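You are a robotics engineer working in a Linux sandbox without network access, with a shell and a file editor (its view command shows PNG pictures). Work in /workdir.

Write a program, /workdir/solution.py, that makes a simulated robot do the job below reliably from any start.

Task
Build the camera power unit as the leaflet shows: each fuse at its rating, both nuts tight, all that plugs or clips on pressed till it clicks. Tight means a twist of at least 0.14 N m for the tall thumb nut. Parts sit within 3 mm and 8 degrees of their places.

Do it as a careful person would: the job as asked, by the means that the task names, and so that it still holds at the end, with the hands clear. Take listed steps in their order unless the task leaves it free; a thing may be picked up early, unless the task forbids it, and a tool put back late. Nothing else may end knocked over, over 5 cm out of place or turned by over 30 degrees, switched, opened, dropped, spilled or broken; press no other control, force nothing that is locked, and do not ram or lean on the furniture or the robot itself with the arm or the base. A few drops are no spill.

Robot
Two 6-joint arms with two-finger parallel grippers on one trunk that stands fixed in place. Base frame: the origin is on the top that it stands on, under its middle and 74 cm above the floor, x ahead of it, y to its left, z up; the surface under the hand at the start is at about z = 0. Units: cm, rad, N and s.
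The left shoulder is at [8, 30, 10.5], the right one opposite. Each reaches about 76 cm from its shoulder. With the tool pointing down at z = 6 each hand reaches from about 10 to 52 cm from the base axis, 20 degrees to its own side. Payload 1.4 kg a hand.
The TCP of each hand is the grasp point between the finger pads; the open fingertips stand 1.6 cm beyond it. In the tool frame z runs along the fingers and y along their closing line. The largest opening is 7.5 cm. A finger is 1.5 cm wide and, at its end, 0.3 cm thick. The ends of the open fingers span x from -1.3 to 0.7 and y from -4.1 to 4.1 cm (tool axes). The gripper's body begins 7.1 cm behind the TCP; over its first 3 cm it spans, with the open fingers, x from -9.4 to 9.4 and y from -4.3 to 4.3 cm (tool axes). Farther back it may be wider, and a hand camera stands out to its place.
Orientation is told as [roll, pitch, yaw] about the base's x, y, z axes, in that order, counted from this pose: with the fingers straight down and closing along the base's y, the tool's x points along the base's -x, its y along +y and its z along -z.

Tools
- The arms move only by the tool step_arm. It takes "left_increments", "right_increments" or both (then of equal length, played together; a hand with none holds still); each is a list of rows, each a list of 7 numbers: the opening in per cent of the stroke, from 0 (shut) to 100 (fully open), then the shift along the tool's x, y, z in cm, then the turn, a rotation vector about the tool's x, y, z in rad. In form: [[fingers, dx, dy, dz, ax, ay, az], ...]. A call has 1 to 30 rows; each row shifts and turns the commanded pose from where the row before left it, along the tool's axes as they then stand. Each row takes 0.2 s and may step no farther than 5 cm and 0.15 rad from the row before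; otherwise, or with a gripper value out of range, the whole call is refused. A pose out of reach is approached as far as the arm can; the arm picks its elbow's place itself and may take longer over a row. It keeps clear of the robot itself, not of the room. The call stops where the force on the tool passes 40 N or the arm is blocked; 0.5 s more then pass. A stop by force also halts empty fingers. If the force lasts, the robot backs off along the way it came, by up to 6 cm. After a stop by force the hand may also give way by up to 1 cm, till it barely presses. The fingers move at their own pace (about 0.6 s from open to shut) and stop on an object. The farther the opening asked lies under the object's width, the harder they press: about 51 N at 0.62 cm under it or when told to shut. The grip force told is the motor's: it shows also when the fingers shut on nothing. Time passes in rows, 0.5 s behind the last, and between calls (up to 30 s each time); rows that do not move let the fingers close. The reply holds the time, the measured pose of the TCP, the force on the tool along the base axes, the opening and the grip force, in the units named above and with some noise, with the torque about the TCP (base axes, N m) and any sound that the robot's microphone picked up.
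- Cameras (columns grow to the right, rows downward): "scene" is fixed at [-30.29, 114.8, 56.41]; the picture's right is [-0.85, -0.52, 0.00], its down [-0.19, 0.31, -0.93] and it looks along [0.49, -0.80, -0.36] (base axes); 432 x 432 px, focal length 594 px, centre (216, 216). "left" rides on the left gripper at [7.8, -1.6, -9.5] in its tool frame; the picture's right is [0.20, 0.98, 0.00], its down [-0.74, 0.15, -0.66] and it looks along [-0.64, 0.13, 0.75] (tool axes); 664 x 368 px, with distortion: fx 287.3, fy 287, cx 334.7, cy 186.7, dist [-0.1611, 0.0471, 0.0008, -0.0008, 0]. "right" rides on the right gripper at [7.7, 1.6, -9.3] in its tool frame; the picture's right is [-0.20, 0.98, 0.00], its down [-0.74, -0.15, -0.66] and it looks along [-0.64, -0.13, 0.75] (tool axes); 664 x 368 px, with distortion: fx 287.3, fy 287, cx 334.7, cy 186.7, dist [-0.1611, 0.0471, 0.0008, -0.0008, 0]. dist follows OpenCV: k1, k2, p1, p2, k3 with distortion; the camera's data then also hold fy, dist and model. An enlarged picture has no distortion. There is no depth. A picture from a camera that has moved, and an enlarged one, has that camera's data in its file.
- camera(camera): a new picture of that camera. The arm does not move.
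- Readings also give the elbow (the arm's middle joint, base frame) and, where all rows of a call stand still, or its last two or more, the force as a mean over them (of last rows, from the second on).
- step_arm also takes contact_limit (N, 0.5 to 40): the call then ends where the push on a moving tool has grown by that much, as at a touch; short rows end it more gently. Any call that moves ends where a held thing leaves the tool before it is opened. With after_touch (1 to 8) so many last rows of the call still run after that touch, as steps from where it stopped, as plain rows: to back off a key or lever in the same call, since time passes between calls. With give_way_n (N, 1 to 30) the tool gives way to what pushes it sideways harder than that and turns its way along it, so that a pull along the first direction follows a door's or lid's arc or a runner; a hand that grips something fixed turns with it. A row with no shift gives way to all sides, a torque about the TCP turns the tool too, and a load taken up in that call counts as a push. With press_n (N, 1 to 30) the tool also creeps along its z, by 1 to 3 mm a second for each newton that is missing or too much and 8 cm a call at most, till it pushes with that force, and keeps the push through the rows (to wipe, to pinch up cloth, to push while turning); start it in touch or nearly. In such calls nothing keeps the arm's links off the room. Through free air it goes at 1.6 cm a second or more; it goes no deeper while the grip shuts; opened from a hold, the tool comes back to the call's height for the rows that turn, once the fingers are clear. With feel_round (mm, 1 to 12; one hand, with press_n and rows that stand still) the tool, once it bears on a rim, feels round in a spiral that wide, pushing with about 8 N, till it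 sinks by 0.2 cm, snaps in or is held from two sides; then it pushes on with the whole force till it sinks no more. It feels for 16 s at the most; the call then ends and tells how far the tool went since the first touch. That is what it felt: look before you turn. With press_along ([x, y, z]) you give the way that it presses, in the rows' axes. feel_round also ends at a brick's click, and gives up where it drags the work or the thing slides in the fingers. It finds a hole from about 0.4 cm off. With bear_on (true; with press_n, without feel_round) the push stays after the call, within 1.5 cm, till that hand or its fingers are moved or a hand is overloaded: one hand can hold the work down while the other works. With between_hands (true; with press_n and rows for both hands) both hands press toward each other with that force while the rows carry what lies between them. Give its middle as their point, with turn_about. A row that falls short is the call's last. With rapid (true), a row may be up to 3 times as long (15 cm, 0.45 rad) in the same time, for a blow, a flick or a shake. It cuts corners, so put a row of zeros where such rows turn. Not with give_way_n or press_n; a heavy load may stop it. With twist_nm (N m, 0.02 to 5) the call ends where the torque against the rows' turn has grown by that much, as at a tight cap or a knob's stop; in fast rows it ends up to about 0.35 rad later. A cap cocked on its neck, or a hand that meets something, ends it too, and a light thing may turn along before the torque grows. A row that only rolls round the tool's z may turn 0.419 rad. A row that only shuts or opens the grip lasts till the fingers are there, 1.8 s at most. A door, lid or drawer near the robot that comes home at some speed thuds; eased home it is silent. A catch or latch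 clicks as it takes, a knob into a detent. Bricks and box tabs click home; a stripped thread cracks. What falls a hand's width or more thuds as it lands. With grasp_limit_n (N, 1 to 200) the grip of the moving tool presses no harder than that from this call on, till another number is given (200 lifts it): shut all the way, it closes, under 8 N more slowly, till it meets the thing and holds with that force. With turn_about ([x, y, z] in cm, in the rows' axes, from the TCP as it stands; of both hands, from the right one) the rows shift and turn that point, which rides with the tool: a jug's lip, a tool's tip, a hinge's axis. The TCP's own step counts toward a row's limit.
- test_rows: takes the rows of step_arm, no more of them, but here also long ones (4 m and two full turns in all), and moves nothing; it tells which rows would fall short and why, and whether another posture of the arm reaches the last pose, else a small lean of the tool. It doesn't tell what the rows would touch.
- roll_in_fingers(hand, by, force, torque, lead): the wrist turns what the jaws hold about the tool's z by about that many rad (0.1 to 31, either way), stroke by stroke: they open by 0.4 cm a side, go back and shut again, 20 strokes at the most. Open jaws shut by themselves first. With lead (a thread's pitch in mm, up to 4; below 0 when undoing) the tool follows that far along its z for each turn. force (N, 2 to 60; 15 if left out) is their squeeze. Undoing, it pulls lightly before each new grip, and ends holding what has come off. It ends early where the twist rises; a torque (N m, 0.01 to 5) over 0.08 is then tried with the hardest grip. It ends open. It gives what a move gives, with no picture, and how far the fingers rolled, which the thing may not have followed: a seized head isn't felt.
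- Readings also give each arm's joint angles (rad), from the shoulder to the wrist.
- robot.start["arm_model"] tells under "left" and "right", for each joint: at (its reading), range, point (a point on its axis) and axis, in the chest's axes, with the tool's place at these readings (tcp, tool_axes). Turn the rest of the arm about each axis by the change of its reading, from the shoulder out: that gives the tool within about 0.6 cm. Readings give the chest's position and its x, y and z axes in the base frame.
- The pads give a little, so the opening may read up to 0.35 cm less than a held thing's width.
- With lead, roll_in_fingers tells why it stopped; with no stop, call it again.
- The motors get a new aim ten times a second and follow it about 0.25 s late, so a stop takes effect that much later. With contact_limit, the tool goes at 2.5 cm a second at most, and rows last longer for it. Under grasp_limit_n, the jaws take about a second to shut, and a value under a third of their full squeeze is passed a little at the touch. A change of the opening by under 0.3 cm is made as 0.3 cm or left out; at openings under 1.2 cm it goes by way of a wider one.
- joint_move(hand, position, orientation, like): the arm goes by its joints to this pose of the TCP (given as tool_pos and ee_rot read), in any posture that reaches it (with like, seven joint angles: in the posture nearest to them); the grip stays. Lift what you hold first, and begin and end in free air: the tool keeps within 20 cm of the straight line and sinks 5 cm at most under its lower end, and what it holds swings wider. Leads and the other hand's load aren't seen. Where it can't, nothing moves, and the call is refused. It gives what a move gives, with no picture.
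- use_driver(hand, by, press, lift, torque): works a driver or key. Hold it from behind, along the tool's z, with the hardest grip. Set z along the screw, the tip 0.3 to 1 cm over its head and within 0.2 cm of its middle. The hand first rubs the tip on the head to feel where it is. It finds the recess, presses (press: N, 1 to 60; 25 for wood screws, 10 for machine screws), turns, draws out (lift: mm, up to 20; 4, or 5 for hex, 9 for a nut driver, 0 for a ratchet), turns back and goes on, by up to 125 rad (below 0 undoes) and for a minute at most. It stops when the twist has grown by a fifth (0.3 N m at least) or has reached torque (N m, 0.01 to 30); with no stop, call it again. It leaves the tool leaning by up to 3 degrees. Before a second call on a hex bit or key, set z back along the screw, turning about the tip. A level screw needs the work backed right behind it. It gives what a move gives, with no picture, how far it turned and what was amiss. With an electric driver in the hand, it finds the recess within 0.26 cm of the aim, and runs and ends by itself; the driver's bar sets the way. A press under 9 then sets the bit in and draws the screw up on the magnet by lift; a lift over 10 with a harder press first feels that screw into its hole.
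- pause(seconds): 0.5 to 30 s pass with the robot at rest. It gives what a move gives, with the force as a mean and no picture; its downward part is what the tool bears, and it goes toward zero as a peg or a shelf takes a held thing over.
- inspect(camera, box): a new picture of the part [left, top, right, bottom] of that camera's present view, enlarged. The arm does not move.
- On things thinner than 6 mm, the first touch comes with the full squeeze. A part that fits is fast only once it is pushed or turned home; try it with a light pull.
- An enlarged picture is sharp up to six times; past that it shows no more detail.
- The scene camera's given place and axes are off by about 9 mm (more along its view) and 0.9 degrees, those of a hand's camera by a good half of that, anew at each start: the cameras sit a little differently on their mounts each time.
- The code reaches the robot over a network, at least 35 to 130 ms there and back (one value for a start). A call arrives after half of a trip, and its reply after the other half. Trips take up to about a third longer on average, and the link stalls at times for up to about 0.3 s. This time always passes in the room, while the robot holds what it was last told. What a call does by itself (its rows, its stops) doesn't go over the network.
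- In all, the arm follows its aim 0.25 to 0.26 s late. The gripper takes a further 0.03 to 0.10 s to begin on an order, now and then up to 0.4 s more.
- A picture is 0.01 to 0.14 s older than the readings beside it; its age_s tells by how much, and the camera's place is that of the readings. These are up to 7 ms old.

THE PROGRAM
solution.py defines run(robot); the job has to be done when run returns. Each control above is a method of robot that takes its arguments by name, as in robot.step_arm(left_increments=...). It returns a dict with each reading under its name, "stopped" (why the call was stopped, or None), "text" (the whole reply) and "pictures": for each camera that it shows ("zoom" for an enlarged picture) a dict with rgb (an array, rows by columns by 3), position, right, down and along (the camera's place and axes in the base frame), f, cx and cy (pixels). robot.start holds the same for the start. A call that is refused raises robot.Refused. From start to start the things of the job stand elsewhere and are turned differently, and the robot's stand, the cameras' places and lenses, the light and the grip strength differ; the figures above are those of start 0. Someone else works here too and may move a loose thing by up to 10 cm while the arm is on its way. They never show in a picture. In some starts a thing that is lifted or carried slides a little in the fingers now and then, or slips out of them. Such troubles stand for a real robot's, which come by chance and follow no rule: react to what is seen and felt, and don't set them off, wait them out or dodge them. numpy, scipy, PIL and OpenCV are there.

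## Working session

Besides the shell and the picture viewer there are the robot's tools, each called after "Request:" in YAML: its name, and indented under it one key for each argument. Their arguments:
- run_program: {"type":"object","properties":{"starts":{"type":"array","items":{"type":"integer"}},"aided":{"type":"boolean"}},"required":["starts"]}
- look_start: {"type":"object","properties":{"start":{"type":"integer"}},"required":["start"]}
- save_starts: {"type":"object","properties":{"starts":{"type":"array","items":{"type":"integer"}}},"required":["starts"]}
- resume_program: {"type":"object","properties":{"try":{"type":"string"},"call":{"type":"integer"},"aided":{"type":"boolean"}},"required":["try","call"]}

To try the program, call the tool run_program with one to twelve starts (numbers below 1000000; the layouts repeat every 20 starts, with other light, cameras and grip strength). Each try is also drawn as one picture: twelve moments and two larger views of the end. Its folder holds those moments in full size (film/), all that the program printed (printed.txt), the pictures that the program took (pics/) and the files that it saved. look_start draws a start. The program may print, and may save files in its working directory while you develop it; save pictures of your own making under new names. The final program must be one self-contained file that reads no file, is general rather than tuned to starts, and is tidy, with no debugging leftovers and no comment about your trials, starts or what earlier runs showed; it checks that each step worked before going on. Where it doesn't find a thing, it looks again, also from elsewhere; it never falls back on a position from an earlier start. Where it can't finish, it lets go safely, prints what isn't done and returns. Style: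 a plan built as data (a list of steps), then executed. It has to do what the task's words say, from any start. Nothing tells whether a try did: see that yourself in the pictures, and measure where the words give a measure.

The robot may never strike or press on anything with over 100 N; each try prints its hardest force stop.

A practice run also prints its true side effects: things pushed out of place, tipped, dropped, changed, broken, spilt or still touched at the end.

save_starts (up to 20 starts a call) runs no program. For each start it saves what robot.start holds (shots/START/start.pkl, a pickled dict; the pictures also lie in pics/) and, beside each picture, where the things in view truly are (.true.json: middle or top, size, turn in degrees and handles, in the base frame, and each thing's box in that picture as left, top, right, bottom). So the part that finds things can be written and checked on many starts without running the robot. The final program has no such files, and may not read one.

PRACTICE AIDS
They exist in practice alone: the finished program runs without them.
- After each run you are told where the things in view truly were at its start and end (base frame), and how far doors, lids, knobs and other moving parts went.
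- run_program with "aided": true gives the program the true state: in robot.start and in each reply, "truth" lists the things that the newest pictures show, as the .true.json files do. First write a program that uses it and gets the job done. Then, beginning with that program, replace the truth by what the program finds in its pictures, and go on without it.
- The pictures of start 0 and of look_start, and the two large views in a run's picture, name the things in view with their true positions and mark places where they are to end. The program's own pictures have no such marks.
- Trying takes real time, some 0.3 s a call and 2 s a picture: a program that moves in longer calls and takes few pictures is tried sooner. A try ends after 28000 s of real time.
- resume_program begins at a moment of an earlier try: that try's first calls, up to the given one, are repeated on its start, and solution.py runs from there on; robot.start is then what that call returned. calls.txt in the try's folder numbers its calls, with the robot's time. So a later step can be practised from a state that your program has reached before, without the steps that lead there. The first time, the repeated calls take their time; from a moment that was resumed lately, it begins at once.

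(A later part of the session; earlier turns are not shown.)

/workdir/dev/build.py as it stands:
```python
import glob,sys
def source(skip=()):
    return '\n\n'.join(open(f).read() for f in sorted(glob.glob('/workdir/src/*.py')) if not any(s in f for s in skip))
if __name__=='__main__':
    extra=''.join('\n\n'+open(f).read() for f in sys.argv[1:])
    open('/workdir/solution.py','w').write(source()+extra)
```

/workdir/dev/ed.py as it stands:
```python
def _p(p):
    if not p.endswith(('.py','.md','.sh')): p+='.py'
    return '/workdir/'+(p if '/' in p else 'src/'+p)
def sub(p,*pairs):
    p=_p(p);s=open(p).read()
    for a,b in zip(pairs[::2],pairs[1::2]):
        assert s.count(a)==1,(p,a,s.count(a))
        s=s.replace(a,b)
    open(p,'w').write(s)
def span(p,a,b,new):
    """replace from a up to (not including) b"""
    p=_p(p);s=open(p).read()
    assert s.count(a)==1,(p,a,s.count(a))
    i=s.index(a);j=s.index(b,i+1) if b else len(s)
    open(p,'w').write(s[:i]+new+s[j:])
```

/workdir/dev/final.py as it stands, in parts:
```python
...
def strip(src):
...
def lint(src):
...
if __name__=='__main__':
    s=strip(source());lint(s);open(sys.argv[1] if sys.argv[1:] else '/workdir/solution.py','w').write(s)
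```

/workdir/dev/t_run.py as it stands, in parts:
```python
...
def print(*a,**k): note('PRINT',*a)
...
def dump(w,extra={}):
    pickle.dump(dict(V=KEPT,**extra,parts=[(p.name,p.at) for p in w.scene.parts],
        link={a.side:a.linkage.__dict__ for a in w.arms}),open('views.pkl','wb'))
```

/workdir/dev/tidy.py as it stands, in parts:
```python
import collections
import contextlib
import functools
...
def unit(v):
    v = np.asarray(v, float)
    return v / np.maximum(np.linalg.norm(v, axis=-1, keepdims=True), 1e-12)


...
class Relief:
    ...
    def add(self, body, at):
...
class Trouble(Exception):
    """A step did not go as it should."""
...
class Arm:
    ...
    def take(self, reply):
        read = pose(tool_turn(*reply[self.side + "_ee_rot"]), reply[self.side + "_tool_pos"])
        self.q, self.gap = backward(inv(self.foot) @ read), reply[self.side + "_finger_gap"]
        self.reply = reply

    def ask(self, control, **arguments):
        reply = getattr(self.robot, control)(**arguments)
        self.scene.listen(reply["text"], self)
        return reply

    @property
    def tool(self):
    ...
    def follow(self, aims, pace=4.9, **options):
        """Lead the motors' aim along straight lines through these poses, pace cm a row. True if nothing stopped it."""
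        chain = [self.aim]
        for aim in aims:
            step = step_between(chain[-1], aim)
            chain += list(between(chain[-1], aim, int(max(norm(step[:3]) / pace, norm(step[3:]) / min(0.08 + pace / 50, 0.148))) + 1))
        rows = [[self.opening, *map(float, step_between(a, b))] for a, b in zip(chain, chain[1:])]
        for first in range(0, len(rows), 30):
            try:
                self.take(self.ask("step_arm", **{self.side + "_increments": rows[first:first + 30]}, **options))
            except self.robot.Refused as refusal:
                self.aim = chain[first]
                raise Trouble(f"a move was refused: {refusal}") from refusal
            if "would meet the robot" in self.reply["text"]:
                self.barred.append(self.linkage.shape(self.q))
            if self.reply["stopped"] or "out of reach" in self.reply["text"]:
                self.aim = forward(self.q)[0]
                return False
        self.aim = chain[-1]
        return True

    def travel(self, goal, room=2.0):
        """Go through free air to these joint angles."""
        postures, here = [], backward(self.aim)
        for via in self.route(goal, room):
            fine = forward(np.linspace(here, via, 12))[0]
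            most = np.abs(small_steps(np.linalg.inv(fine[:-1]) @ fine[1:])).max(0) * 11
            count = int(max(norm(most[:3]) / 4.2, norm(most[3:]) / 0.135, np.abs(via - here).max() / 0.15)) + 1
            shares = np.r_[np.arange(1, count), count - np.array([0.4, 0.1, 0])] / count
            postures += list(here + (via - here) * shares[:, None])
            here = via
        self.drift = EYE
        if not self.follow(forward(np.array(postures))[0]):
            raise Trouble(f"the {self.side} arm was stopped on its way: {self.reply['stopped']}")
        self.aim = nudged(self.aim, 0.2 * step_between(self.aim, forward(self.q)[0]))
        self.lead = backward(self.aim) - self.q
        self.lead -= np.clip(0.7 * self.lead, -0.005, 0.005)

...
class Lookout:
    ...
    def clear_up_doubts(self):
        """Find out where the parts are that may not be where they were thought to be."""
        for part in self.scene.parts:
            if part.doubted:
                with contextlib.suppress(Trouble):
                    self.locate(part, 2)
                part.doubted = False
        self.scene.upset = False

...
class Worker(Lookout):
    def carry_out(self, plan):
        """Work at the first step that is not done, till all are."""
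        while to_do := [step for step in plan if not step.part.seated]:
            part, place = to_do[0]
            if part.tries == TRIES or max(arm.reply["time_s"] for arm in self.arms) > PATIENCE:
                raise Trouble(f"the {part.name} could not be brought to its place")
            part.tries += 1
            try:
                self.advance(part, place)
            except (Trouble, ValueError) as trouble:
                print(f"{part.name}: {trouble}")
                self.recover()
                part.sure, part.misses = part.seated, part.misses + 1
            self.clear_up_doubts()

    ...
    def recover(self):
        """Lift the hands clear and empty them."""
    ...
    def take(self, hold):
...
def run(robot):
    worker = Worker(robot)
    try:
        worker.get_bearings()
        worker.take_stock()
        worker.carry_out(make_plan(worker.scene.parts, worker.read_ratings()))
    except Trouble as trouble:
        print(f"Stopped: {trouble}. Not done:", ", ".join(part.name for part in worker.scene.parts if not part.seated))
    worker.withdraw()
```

```bash
cd /workdir/dev; cat > e10.py <<'E'
from ed import *
sub('a_geom','import collections\n','''"""Builds the camera power unit.

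The job is a list of steps (make_plan), each a part and its place in the chassis; Worker.carry_out executes it.
The bench, the hands and the parts are known as coloured solids, which are fitted to the pictures of the hand cameras:
that tells where the arms truly are, how each part lies and how it sits in the fingers. A part is brought to its seat
by one or more holds, and counts as done when it has clicked, is tight or is seen to rest there.
"""

import collections
''')
sub('f_move','''        reply = getattr(self.robot, control)(**arguments)
''','''        try:
            reply = getattr(self.robot, control)(**arguments)
        except self.robot.Refused as refusal:
            raise Trouble(f"a call was refused: {refusal}") from refusal
''','''            try:
                self.take(self.ask("step_arm", **{self.side + "_increments": rows[first:first + 30]}, **options))
            except self.robot.Refused as refusal:
                self.aim = chain[first]
                raise Trouble(f"a move was refused: {refusal}") from refusal
''','''            self.aim = chain[first]
            self.take(self.ask("step_arm", **{self.side + "_increments": rows[first:first + 30]}, **options))
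''',"""{self.reply['stopped']}")""","""{self.reply['stopped'] or 'out of reach'}")""")
sub('k_job','''    except Trouble as trouble:''','''    except (Trouble, ValueError) as trouble:''')
sub('j_hands','''            with contextlib.suppress(Trouble):
                self.recover()''','''            with contextlib.suppress(Trouble, ValueError):
                self.recover()''')
E
python3 e10.py
cat > wrap.py <<'E'
"""Wrap long lines without changing the code."""
import ast,io,tokenize
LIMIT=120
def once(src,skip):
    lines=src.split('\n');toks=list(tokenize.generate_tokens(io.StringIO(src).readline))
    stack=[];cands={};first=None;instr=0;comments={}
    for i,t in enumerate(toks):
        name=tokenize.tok_name[t.type]
        if name=='FSTRING_START':
            instr+=1
            if instr>1: continue
        elif instr:
            instr-=name=='FSTRING_END';continue
        if name=='COMMENT': comments[t.start[0]]=t;continue
        if name in('NL','INDENT','DEDENT'): continue
        if name=='NEWLINE': first=None;continue
        if first is None: first=t
        prev=toks[i-1]
        if prev.end[0]==t.start[0] and t is not first and prev.end[1]<t.start[1]:
            binary=lines[t.start[0]-1][t.end[1]:t.end[1]+1]==' '
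            rank={'for':0,'if':0.5,'else':1.5,'or':2,'and':2.2,'&':3,'|':3,'+':3.5,'-':3.5,'*':4.5,'/':4.8,'@':4.8}.get(t.string) if binary else None
            if prev.string==',' and stack and not stack[-1][2]: rank=1
            if rank is not None:
                col=stack[-1][1] if stack else first.start[1]+(8 if first.string in('if','elif','while','for') else 4)
                cands.setdefault(t.start[0],[]).append((len(stack),rank,t.start[1],col))
        if t.string=='for' and stack: stack[-1][2]=True
        if t.string=='in' and stack: stack[-1][2]=False
        if name=='OP' and t.string in'([{': stack.append([t.string,t.end[1],t.string=='[' and prev.end==t.start and prev.string not in('r_','c_','(','[')])
        elif name=='OP' and t.string in')]}': stack.pop()
    for n,l in enumerate(lines,1):
        if len(l)<=LIMIT or l in skip: continue
        if n in comments and comments[n].start[1]>len(l)-len(l.lstrip()):
            c=comments[n];lines[n-1:n]=[l[:len(l)-len(l.lstrip())]+c.string,l[:c.start[1]].rstrip()];return '\n'.join(lines)
        best=None
        for depth,rank,at,col in cands.get(n,[]):
            head,tail=l[:at].rstrip()+('' if depth else ' \\'),' '*col+l[at:]
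            if len(head)>LIMIT or len(tail)>=len(l)-8: continue
            cost=(depth if depth else 1.6)*3+rank+8*(len(tail)>LIMIT)+0.02*abs(len(head)-len(tail)-15)+3*(len(tail.strip())<14)
            if best is None or cost<best[0]: best=cost,head,tail
        if best is None: skip.add(l);continue
        lines[n-1:n]=best[1:];return '\n'.join(lines)
def wrap(src):
    skip=set();out=src
    while (new:=once(out,skip)) is not None: out=new
    assert ast.dump(ast.parse(out))==ast.dump(ast.parse(src))
    for l in skip: print('LONG',l)
    return out
E
python3 - <<'E'
from ed import *
sub('dev/final.py','s=strip(source());lint(s)','from wrap import wrap\n    s=wrap(strip(source()));lint(s)')
E
cp tidy.py tidy0.py; time python3 final.py tidy.py; diff tidy0.py tidy.py | grep '^>' | cut -c3- | head -330
```

```text
LONG         """A click tells that the part at work is home; a pop, that it or a part near the arm's fingers has come off again."""
LONG         """The joints give more than they read while the tool presses: see where it is, starting from an expected pose."""
LONG     """One leg of a part's way: the arm, the part's pose in its hand, the poses where it takes it and lets it go, and how it then falls."""
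LONG     """A part's pose and, if it lies far off, the poses into which the fingers tip it when they reach for it from nearer by."""
LONG     """The cheapest chain of holds that brings a part to its seat, or else a hold that lays it elsewhere; empty if it can't be taken."""
LONG         """See how the load sits in the fingers; gives the view. Unless little doubt is given, it may have turned far."""
LONG     """One of the things of the job; at is None while it is lost or in a hand, and sure once it was seen from close by."""
LONG         """For a newton with which the tool's point presses down: how far each joint gives, and how far the tool trails its aim."""
LONG         """Whether the hand keeps away from the upper arm, the column under the shoulder, and where the robot has barred it."""
LONG         self.at, self.last_seen, self.sure, self.doubted, self.seated, self.clicked = None, None, False, False, False, False
LONG         """Come down onto a target by a run-up in which every joint turns, each time alike, so that the next one can make up for the error."""
LONG         """Press straight down along the upright through a tool pose, ever harder and rocking about a foot, until there is a click."""
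LONG         """Aim the load at a level over its goal, with more force or after circling about; gives the height that it comes to."""
LONG         """For many joint angles: whether the arm and its load are clear of everything, by margins up to the level ease."""
LONG         """Come to a target from one side in small steps, so that the joints' friction stays the same and is made up for."""
LONG         """Whether a view shows the guard's underside as a dark slot between bright rims (above 0) or as a plain face (below)."""
undefined set()
unused globals []
2777 lines; over 140: 1 over 120: 16
"""Builds the camera power unit.

The job is a list of steps (make_plan), each a part and its place in the chassis; Worker.carry_out executes it.
The bench, the hands and the parts are known as coloured solids, which are fitted to the pictures of the hand cameras:
that tells where the arms truly are, how each part lies and how it sits in the fingers. A part is brought to its seat
by one or more holds, and counts as done when it has clicked, is tight or is seen to rest there.
"""

        return np.array([np.clip((points[..., k] - self.CORNER[k]) / self.CELL + 0.5, 0, self.SHAPE[k] - 1)
                         for k in (0, 1)], np.int32)
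    holders += [(-1, -18.5, (3.338, 2.728), 1.585), (-1, -25, (1.925, 1.925), 1.695),
                (-1, -31.5, (1.922, 2.921), 1.695)]
SCENERY = Body([loft(WHITE, (rect(17, LEAFLET_WIDTH, 26.5), 0), (rect(6, LEAFLET_WIDTH, 30), 27)),
                prism(WHITE, rect(8, 130, 34), 0, 30),
        return np.c_[[front, back, back, front],
                     side * (gap / 2 + np.array([inner, inner, outer_back, outer_front]))], z
FINGER_POINTS = np.vstack([Body(finger_pieces(2.0, FINGER[:2])).outline(0.45),
                           Body(finger_pieces(2.0, FINGER[1:])).outline(1.0)])
        self.points, self.telltale, self.paint = self.body.outline(0.4), telltale, np.array(paint or pieces[0].colour,
                                                                                            float)
    return Kind([prism(colour, rect(0.5, 1.84), 0, 1.04, 0.06),
                 prism(colour, rect(0.555, 1.9), 1.04, 1.24, 0.05), *blades],
           [((2.2, 0.3, 2.75, 3.9), (0,))], ((1, 0, 0.193),), (Z, -Z), 24,
           [(x, 17, BOARD_TOP) for x in (6.5, 12.5)], 1.15,
             [((2.75, 2.08, 0.6, 3.41), (0, 1))], (X, -X, Y, -Y, -Z), (Z,),
             1, [(-1, -18.5, 1.585)], 0.6, 0.4, telltale=Z)
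              [((1.193, 2.8, 0, 1.5), (0, 1)), ((0.7, 1.7, -0.708, 1.613), (2,))], (X, -X),
              (Y, -Y, Z), 1, [(-1, -31.5, 1.695)], 0.7, 0.15, telltale=Z)
GUARD = Kind([prism(YELLOW, rect(1.47, 13), 2.57, 2.87, 0.05),
              *walls(YELLOW, rect(1.47, 13), rect(0.95, 12.45), 0, 2.57, 0.001),
                [((1.24, 1.64, 0, 1.5), (0, 1)), ((0.7, 1.4, -0.796, 1.5), (2,))], (X, -X, Y, -Y),
                (Z, -Z), 1, [(-6.5, y, 1.793) for y in HOLDER_Y], 0.8, 0.15,
               [((3, 4.265, 2, 5.173), (1,)), ((3, 4.265, 0, 5.173), (2,))], (Z,),
               (Y, -Y), entry=1.0, fastening=None, telltale=Z)
        bulge = np.where(outline[self.edge, None],
                         bulge * np.sign((bulge * corner).sum(1, keepdims=True)), unit(corner))
        self.points = points[keep] + body.rounding[self.edge, None] * (bulge - corner
                                                                       / (1 + body.bend[self.edge, None]))
        self.gradient = np.c_[self.across,
                              -(self.across * p[:, :2]).sum(1) / p[:, 2]] * view.f / p[:, 2:] @ local[:3, :3]
            rating *= np.where(self.known[:, side, None],
                               0.05 + 0.95 * likeness(colour, self.sides[:, side, None]), 0.85)
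        paces = [np.clip(2.5 * np.sqrt(((g.jacobian @ cov) * g.jacobian).sum(1).mean()) / SEARCH, g.finest, 8)
                 for g in groups]
    depth = np.clip((tint * true_tint).sum(-1, keepdims=True) / ((true_tint ** 2).sum(-1, keepdims=True) + 1e-6),
                    0.8, 1.25)
        hidden = (distance < norm(place - view.eye) - body.radius
                  - reach) | ~view.holds(pixels.reshape(-1, 2)).reshape(which.shape)
          "3": (68, [(8, 77), (22, 91), (42, 92), (56, 76), (48, 57), (28, 52),
                     (48, 48), (60, 28), (45, 8), (22, 8), (7, 24)]),
    return cv2.GaussianBlur(cv2.resize(canvas, None, None, LABEL_SCALE / 100, LABEL_SCALE / 100,
                                       cv2.INTER_AREA), (0, 0), 1)
        true = backward(inv(nudged(self.foot, self.errors[:6])) @ tools
                        @ (self.mount @ inv(self.wrist_to_camera(self.errors))))
        try:
            reply = getattr(self.robot, control)(**arguments)
        except self.robot.Refused as refusal:
            raise Trouble(f"a call was refused: {refusal}") from refusal
            clear &= np.linalg.norm(cameras[:, :3, 3] - camera[:3, 3],
                                    axis=1) + np.linalg.norm(joints[:, 4] - places[4], axis=1) > 8
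        clear &= (self.clear_of_itself(cameras, joints)
                  | (ease < 3)) & relief.clear(links, -1) & (points[..., 2].min(1) > self.scene.unknown * (ease > 6))
            return self.free(q, room, np.digitize(near, (0.5, 1.2, 2, 3, 4.5, 7, 10)),
                             np.clip(near / 4 - 0.5, 0, 2 / squeeze))
        for width, scatter, squeeze in ((0.2, 0, 1.1), (0.3, 0.06, 1.1), (0.4, 0.15, 1.1),
                                        (0.5, 0.3, 1.1), (0.6, 0.5, 1.1),
            for a, b in sorted(vias, key=lambda v: self.stride(start, v[0])
                               + self.stride(*v) + self.stride(v[1], goal)):
            chain += list(between(chain[-1], aim,
                                  int(max(norm(step[:3]) / pace, norm(step[3:]) / min(0.08 + pace / 50, 0.148))) + 1))
            self.aim = chain[first]
            self.take(self.ask("step_arm", **{self.side + "_increments": rows[first:first + 30]}, **options))
            raise Trouble(f"the {self.side} arm was stopped on its way: {self.reply['stopped'] or 'out of reach'}")
            if not moved or left < start and norm(apply(shift(left * way) @ target, self.point)
                                                  - apply(self.tool, self.point)) > 0.8:
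        _, normal, colour, which = cast([*self.scene.ground, (SCENERY, EYE), *self.scene.solids(),
                                         *view.own, *self.carried()],
            return max((fit([view], self.scene.bench, EYE, spread * share, around, 500) for share in (1, 0.3)),
                       key=lambda f: f.support)
        found = max((fit([view], self.scene.bench, EYE, spread * share, around) for share in (1, 0.1)),
                    key=lambda f: f.support)
        self.bench = Body([Piece(apply(at, p.corners), p.colour, p.solid, p.rounding)
                           for p in CHASSIS.pieces] + BOARD.pieces)
            return max((fit([view], body, at, spread_of(at, (wide, wide, 0.1), (0.004, 0.004, wide / 16)),
                            [other, *around], 500)
        if not all(f.support > 0.33 and f.count > 150 and np.diag(f.spread)[:2].max() < 0.04 ** 2
                   for f in (chassis, board)) \
                merit -= 0.08 * (kind.lean(at) > 0.17) + 0.15 * np.clip(abs(self.hovering(part, at, relief)) - 0.3,
                                                                        0, 2)
        return np.mean(merits) - 0.6 * (self.other_colour(part, at, views)
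                                        or self.walled_off(apply(at, part.body.middle))), found.at
            votes = np.clip((brightness - np.median(brightness[shown])) / 0.35 - 1,
                            -1, 1) * np.sign((mine - twins).sum(1))
        points = apply(at, np.stack(np.meshgrid(np.linspace(-0.9, 0.9, 19), np.linspace(-5.7, 5.7, 20),
                                                [0.0]), -1)[:, :, 0])
        shown = cast(self.ground + self.solids(part) + view.own, view.eye,
                     unit(sight))[0] > np.linalg.norm(sight, axis=1)
            pixels = view.project(apply(part.at, 0.7 * part.kind.points[::len(part.kind.points) // 40 + 1]
                                        + 0.3 * part.body.middle))
            _, normal, paint, which = cast([(part.body, part.at), *self.ground, *self.scenery,
                                            *self.solids(part), *others], view.eye, rays)
            gone = paint_likeness(seen, bare, 0.3) \
                * (likeness(seen, shaded(bare, up)) > likeness(seen, shaded(paint, normal)) + 0.15)
        return part.kind is not max(FUSES.values(), key=lambda kind: paint_likeness(seen, kind.paint).mean()
                                    * (np.ptp(kind.paint) + 30))
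        return turns.max() > 1 + 2 * math.cos(slack) and norm(apply(a, kind.body.middle)
                                                              - apply(b, kind.body.middle)) < along
        change = np.linalg.norm(cv2.morphologyEx(seen, cv2.MORPH_GRADIENT, np.ones((3, 3))),
                                axis=2) / (30 + np.linalg.norm(seen, axis=2))
        odd = np.maximum(1 - as_expected(seen, colour.reshape(seen.shape), normal.reshape(seen.shape)),
                         np.clip(change / 0.15 - 0.6, 0, 0.7) * plain)
        return (self.fixed.height(places) > 8) | (places[..., 0] > BOARD.high[0]) \
            & (np.abs(places[..., 1]) < LEAFLET_WIDTH / 2)
        within = (self.fixed.height(grid, 5) < self.bare.height(grid, 5)
                  + 0.5) & ((((grid[..., :2] - (-4, 0)) / (27, 48)) ** 4).sum(2) < 1)
        levels = [z for z in (0.4, 0.9, 1.6, 2.6, 4.6)
                  if 0.65 * np.min(body.high - body.low) < z < np.ptp(body.corners[:, 2]) + 0.8]
            shown = shown \
                & (grown(cast(self.solids(), view.eye, view.rays(pixels))[3].reshape(shown.shape) >= 0, 1) == 0)
            shown = cv2.remap(np.uint8(shown), pixels, None,
                              cv2.INTER_NEAREST) * (np.linalg.norm(grid - view.eye, axis=2) < 45)
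            total += shown * cv2.remap(np.float32(paint_likeness(np.float32(seen), part.kind.paint) * odd) ** 0.5,
                                       pixels, None, cv2.INTER_LINEAR)
        scores = ((total / weight) ** 3).reshape(len(levels), *ground.shape) \
            * within * (1 - 0.6 * self.remoteness(grid[:len(ground)]))
                if all(body.clearance(apply(inv(other) @ at, part.kind.points)).min() > 0
                       for body, other in self.solids(part))]
        places[1:1] = [place for place in (apply(at, part.body.middle)
                                           for at in self.vacant_holders(part) if at[0, 0] > 0)
                merit -= 0.3 * (norm((middle - place)[:2]) > 0.5
                                + 0.65 * part.body.radius) + 0.15 * self.remoteness(middle)
                merit -= 0.15 * sum(kind is part.kind and norm((middle - other)[:2]) < part.body.radius
                                    for kind, other in self.mistaken)
        moments = np.vstack([some @ np.c_[PAD, (PAD ** 2).sum(1)]
                             for some in np.array_split(touch, 40)]) / (touch.sum(1)[:, None] + 1e-6)
            keep[i] = kind.body.clearance(carried(tools[i], hand_at_work).reshape(-1, 3),
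                                          0.3).reshape(len(i), -1).min(1) > 0.15
        cost = 0.05 / spare + 1.5 * np.maximum(1.25 - q[fits, 2], 0) \
            + 0.5 * (1 + tools[some, 2, 2]) + 1.5 * np.maximum(0.45 - steep[some], 0)
        self.at, self.choices, self.sunk, self.risk, self.then, self.costs, self.turns = at, at \
            @ kind.alike, sunk, risk, then or self, {}, {}
            costs.ravel()[some] = strain(arm, tools[some], widths[some], relief, taking,
                                         max(HOVER, sunk * kind.entry + 1), watched)
        return 0.3 * np.maximum(28 - arm.strength(tools), 0) + 8 * np.maximum(0.55 - steep,
                                                                              0) + 15 * np.maximum(steep - 0.86, 0)
            yield Stop(list(self.costs), part, shift(edge) @ turn @ shift(-edge) @ self.at,
                       False, risk=0.8, then=self, axis=axis)
        self.arm, self.part, self.start, self.goal, self.sunk, self.falls = arm, part, start \
            @ inv(turn), goal, sunk, falls
    around = np.array([r * spin(Z * a)[:3, 0] for r in np.arange(0, reach + 0.3, 0.3)
                       for a in np.arange(24) * math.pi / 12])
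    return [grid[np.argmin(clutter + 0.3 * o + 0.04 * np.linalg.norm(grid - near, axis=1))]
            for o in (*off, np.max(off, 0))]
                    hold = Hold(arm, part, grasp, source.pose(arm, grasp), stop.pose(arm, grasp),
                                stop.sunk, stop.then.at @ inv(stop.at))
    takers = [np.array([apply(ways.tools[b], hand_points(ways.widths[b] + more)[HAND_OUTLINE]) for b in take])
              for more in (0, 1.1)]
        for taker_open, taker_back, giver_open, giver_back in ((0, 0, 0, 0), (1, 0, 0, 0), (1, 1.5, 0, 0),
                                                               (1, 3.5, 0, 0),
            placed = apply(undo, takers[taker_open][fits]
                           - taker_back * ways.tools[take[fits], None, :3, 2]) + giver_back * Z
            room[fits] = np.minimum(room[fits],
                                    giver.clearance(placed.reshape(-1, 3), 1.0).reshape(placed.shape[:2]).min(1))
             for pair in grasp_pairs(part, first.costs[giver] + ways.costs + part.shunned,
                                     last.costs[taker] + ways.costs)]
        meetings = poses(Rotation.random(4000, RANDOM).as_matrix(),
                         RANDOM.uniform((-16, -22, 10), (2, 22, 20), (4000, 3)))
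        spare = np.min([np.minimum(some - arm.low - ELBOW_SPARE, arm.high - some).min(1)
                        for (arm, _), some in zip(tools, q)], 0)
        beside = np.clip(np.maximum(CHASSIS.low - meetings[:, :3, 3],
                                    meetings[:, :3, 3] - CHASSIS.high)[:, :2].max(1), 0, 6)
        merits = np.minimum(spare, 0.4) + 0.03 * beside + 0.15 * np.min([tool[:, 2, :3] @ TO_CAMERA
                                                                         for _, tool in tools], 0) - 9 * (spare < 0.2)
                    and all(arm.clear_of_itself(*arm.linkage.shape(some[i, None]))[0]
                            for (arm, _), some in zip(tools, q)) \
        clutter = np.mean([np.minimum(under.height(moved, level) - ground.min(1, keepdims=True), 2)
                           for level in (5, 6, 7)], (0, 2))
            shoves.append((clutter.min() + RANDOM.uniform(0, 0.1 * part.misses), behind,
                           heading, lengths[clutter.argmin()] + 0.3))
        facing = [rot(Z * (math.atan2(heading[1], heading[0]) + yaw))
                  for yaw in np.arange(-9, 9) * math.pi / 9 if abs(math.cos(yaw)) < 0.6]
        costs = {arm: sum(strain(arm, shift(by) @ tools, np.full(len(tools), -0.5), relief, False, HOVER)
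                          for relief, by in stages)
        strokes.append((count - 8 * abs(lean), arm,
                        np.roll(tools, -runs.argmax() - (runs.max() - count) // 2, 0)[:count]))
            guess = guesses([Clues(view, CHASSIS, CHASSIS.middle, 11, [])], CHASSIS,
                            turns, CHASSIS.middle, 11, Relief([]))[0][1]
            found = max((fit([view], self.scene.bench, at,
                             spread_of(at, (0.45, 0.45, 1.3), 0.05, CHASSIS.middle, sight), [(TABLE, EYE)], 500)
            shares = [(self.by_nearness(around)[0],
                       targets[np.argsort(np.linalg.norm(targets - around, axis=1))[:45]], 4)]
            ranking = distinct([scene.weigh(part, at, views) for at in rivals + [rivals[0] @ kind.twin] * marked],
                               kind.alike, 4)
            vote = sum(side(best, at) * v for at, v in votes) + 0.5 * sum(merit - m for m, at in ranking
                                                                          if side(best, at) < 0)
            if merit < 0.6 * SURE and len(views) > 1 or merit > SURE \
                    and lead * len(views) > 0.12 and abs(vote) >= 0.3 * marked:
                if any(merit > 0.6 * LIKELY and self.examine(part, at)
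                       for merit, at in self.scene.suspects(part, views, 5)[:3]):
        return height < most and part.presses < 2 and self.scene.same(part.kind, part.at,
                                                                      shift(height * Z) @ seat, aside, 0.15)
            with contextlib.suppress(Trouble, ValueError):
        tool = shift((apply(self.scene.settled(part, found.at, view.eye), part.body.middle) - part.middle)
                     * (1, 1, 0)) @ tool
        around, spread = self.scene.ground + self.scene.solids(part), spread_of(at, along, about,
                                                                                part.body.middle, axes)
        found = max((fit([view], part.body, at, spread * share, around) for share in (1, 1, 0.25)),
                    key=lambda f: f.support)
            found = max(rivals, key=lambda f: f.support * f.count ** 0.5
                        * (0.05 + painted_share(view, part.body, f.at)) ** 2
        room = np.cumprod([self.scene.relief(part).clear(apply(hold.start @ grip,
                                                               hand_points(open_gap(hold.width, room))),
                                                         HAND_LEVELS + room - 1)
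        found = self.sight(taker, part, at, (0.2, 0.2, 0.01), 0.03,
                           turn_onto(Z, unit(taker.camera[:3, 3] - apply(at, part.body.middle))))[1]
        found = max((fit([view], fingers, taker.tool, spread * share, self.scene.ground + self.scene.solids())
                     for share in (1, 1, 0.25)),
            part.sure = bool(kind.fastening) \
                if for_good else np.allclose(hold.falls, EYE) and (hold.sunk or kind.lean(part.at) < 0.05)
        costs += 2.5 * (np.arange(len(costs)) < len(anyhow)) + 8 * np.maximum(tools[:, 2, 2] + 0.7,
                                                                              0) + RANDOM.uniform(0, chance, len(costs))
        if not fits or not arm.reaches(arm.linkage.joints(tool),
                                       -0.06) or norm(step_between(arm.tool, tool)[3:]) > 0.45:
            if fastening == "click" and not self.scene.snapped and (entered is None or entered
                                                                    and arm.strength(arm.tool) > 22):
                arm.follow([arm.aim_for(shift(np.clip(kind.entry + 0.8 - self.height(arm), 0.8, kind.entry + 1) * Z)
                                        @ arm.tool)], 0.5)
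        costs = {arm: strain(arm, shift(0.6 * Z) @ tools, np.zeros(len(tools)), self.scene.relief(), False, HOVER)
                 for arm in self.arms}
        costs = {arm: cost + 30 / arm.strength(tools) + RANDOM.uniform(0, 0.3 * part.presses, len(cost))
                 for arm, cost in costs.items()}
    except (Trouble, ValueError) as trouble:
real	0m7.162s
user	0m6.945s
sys	0m0.202s
```

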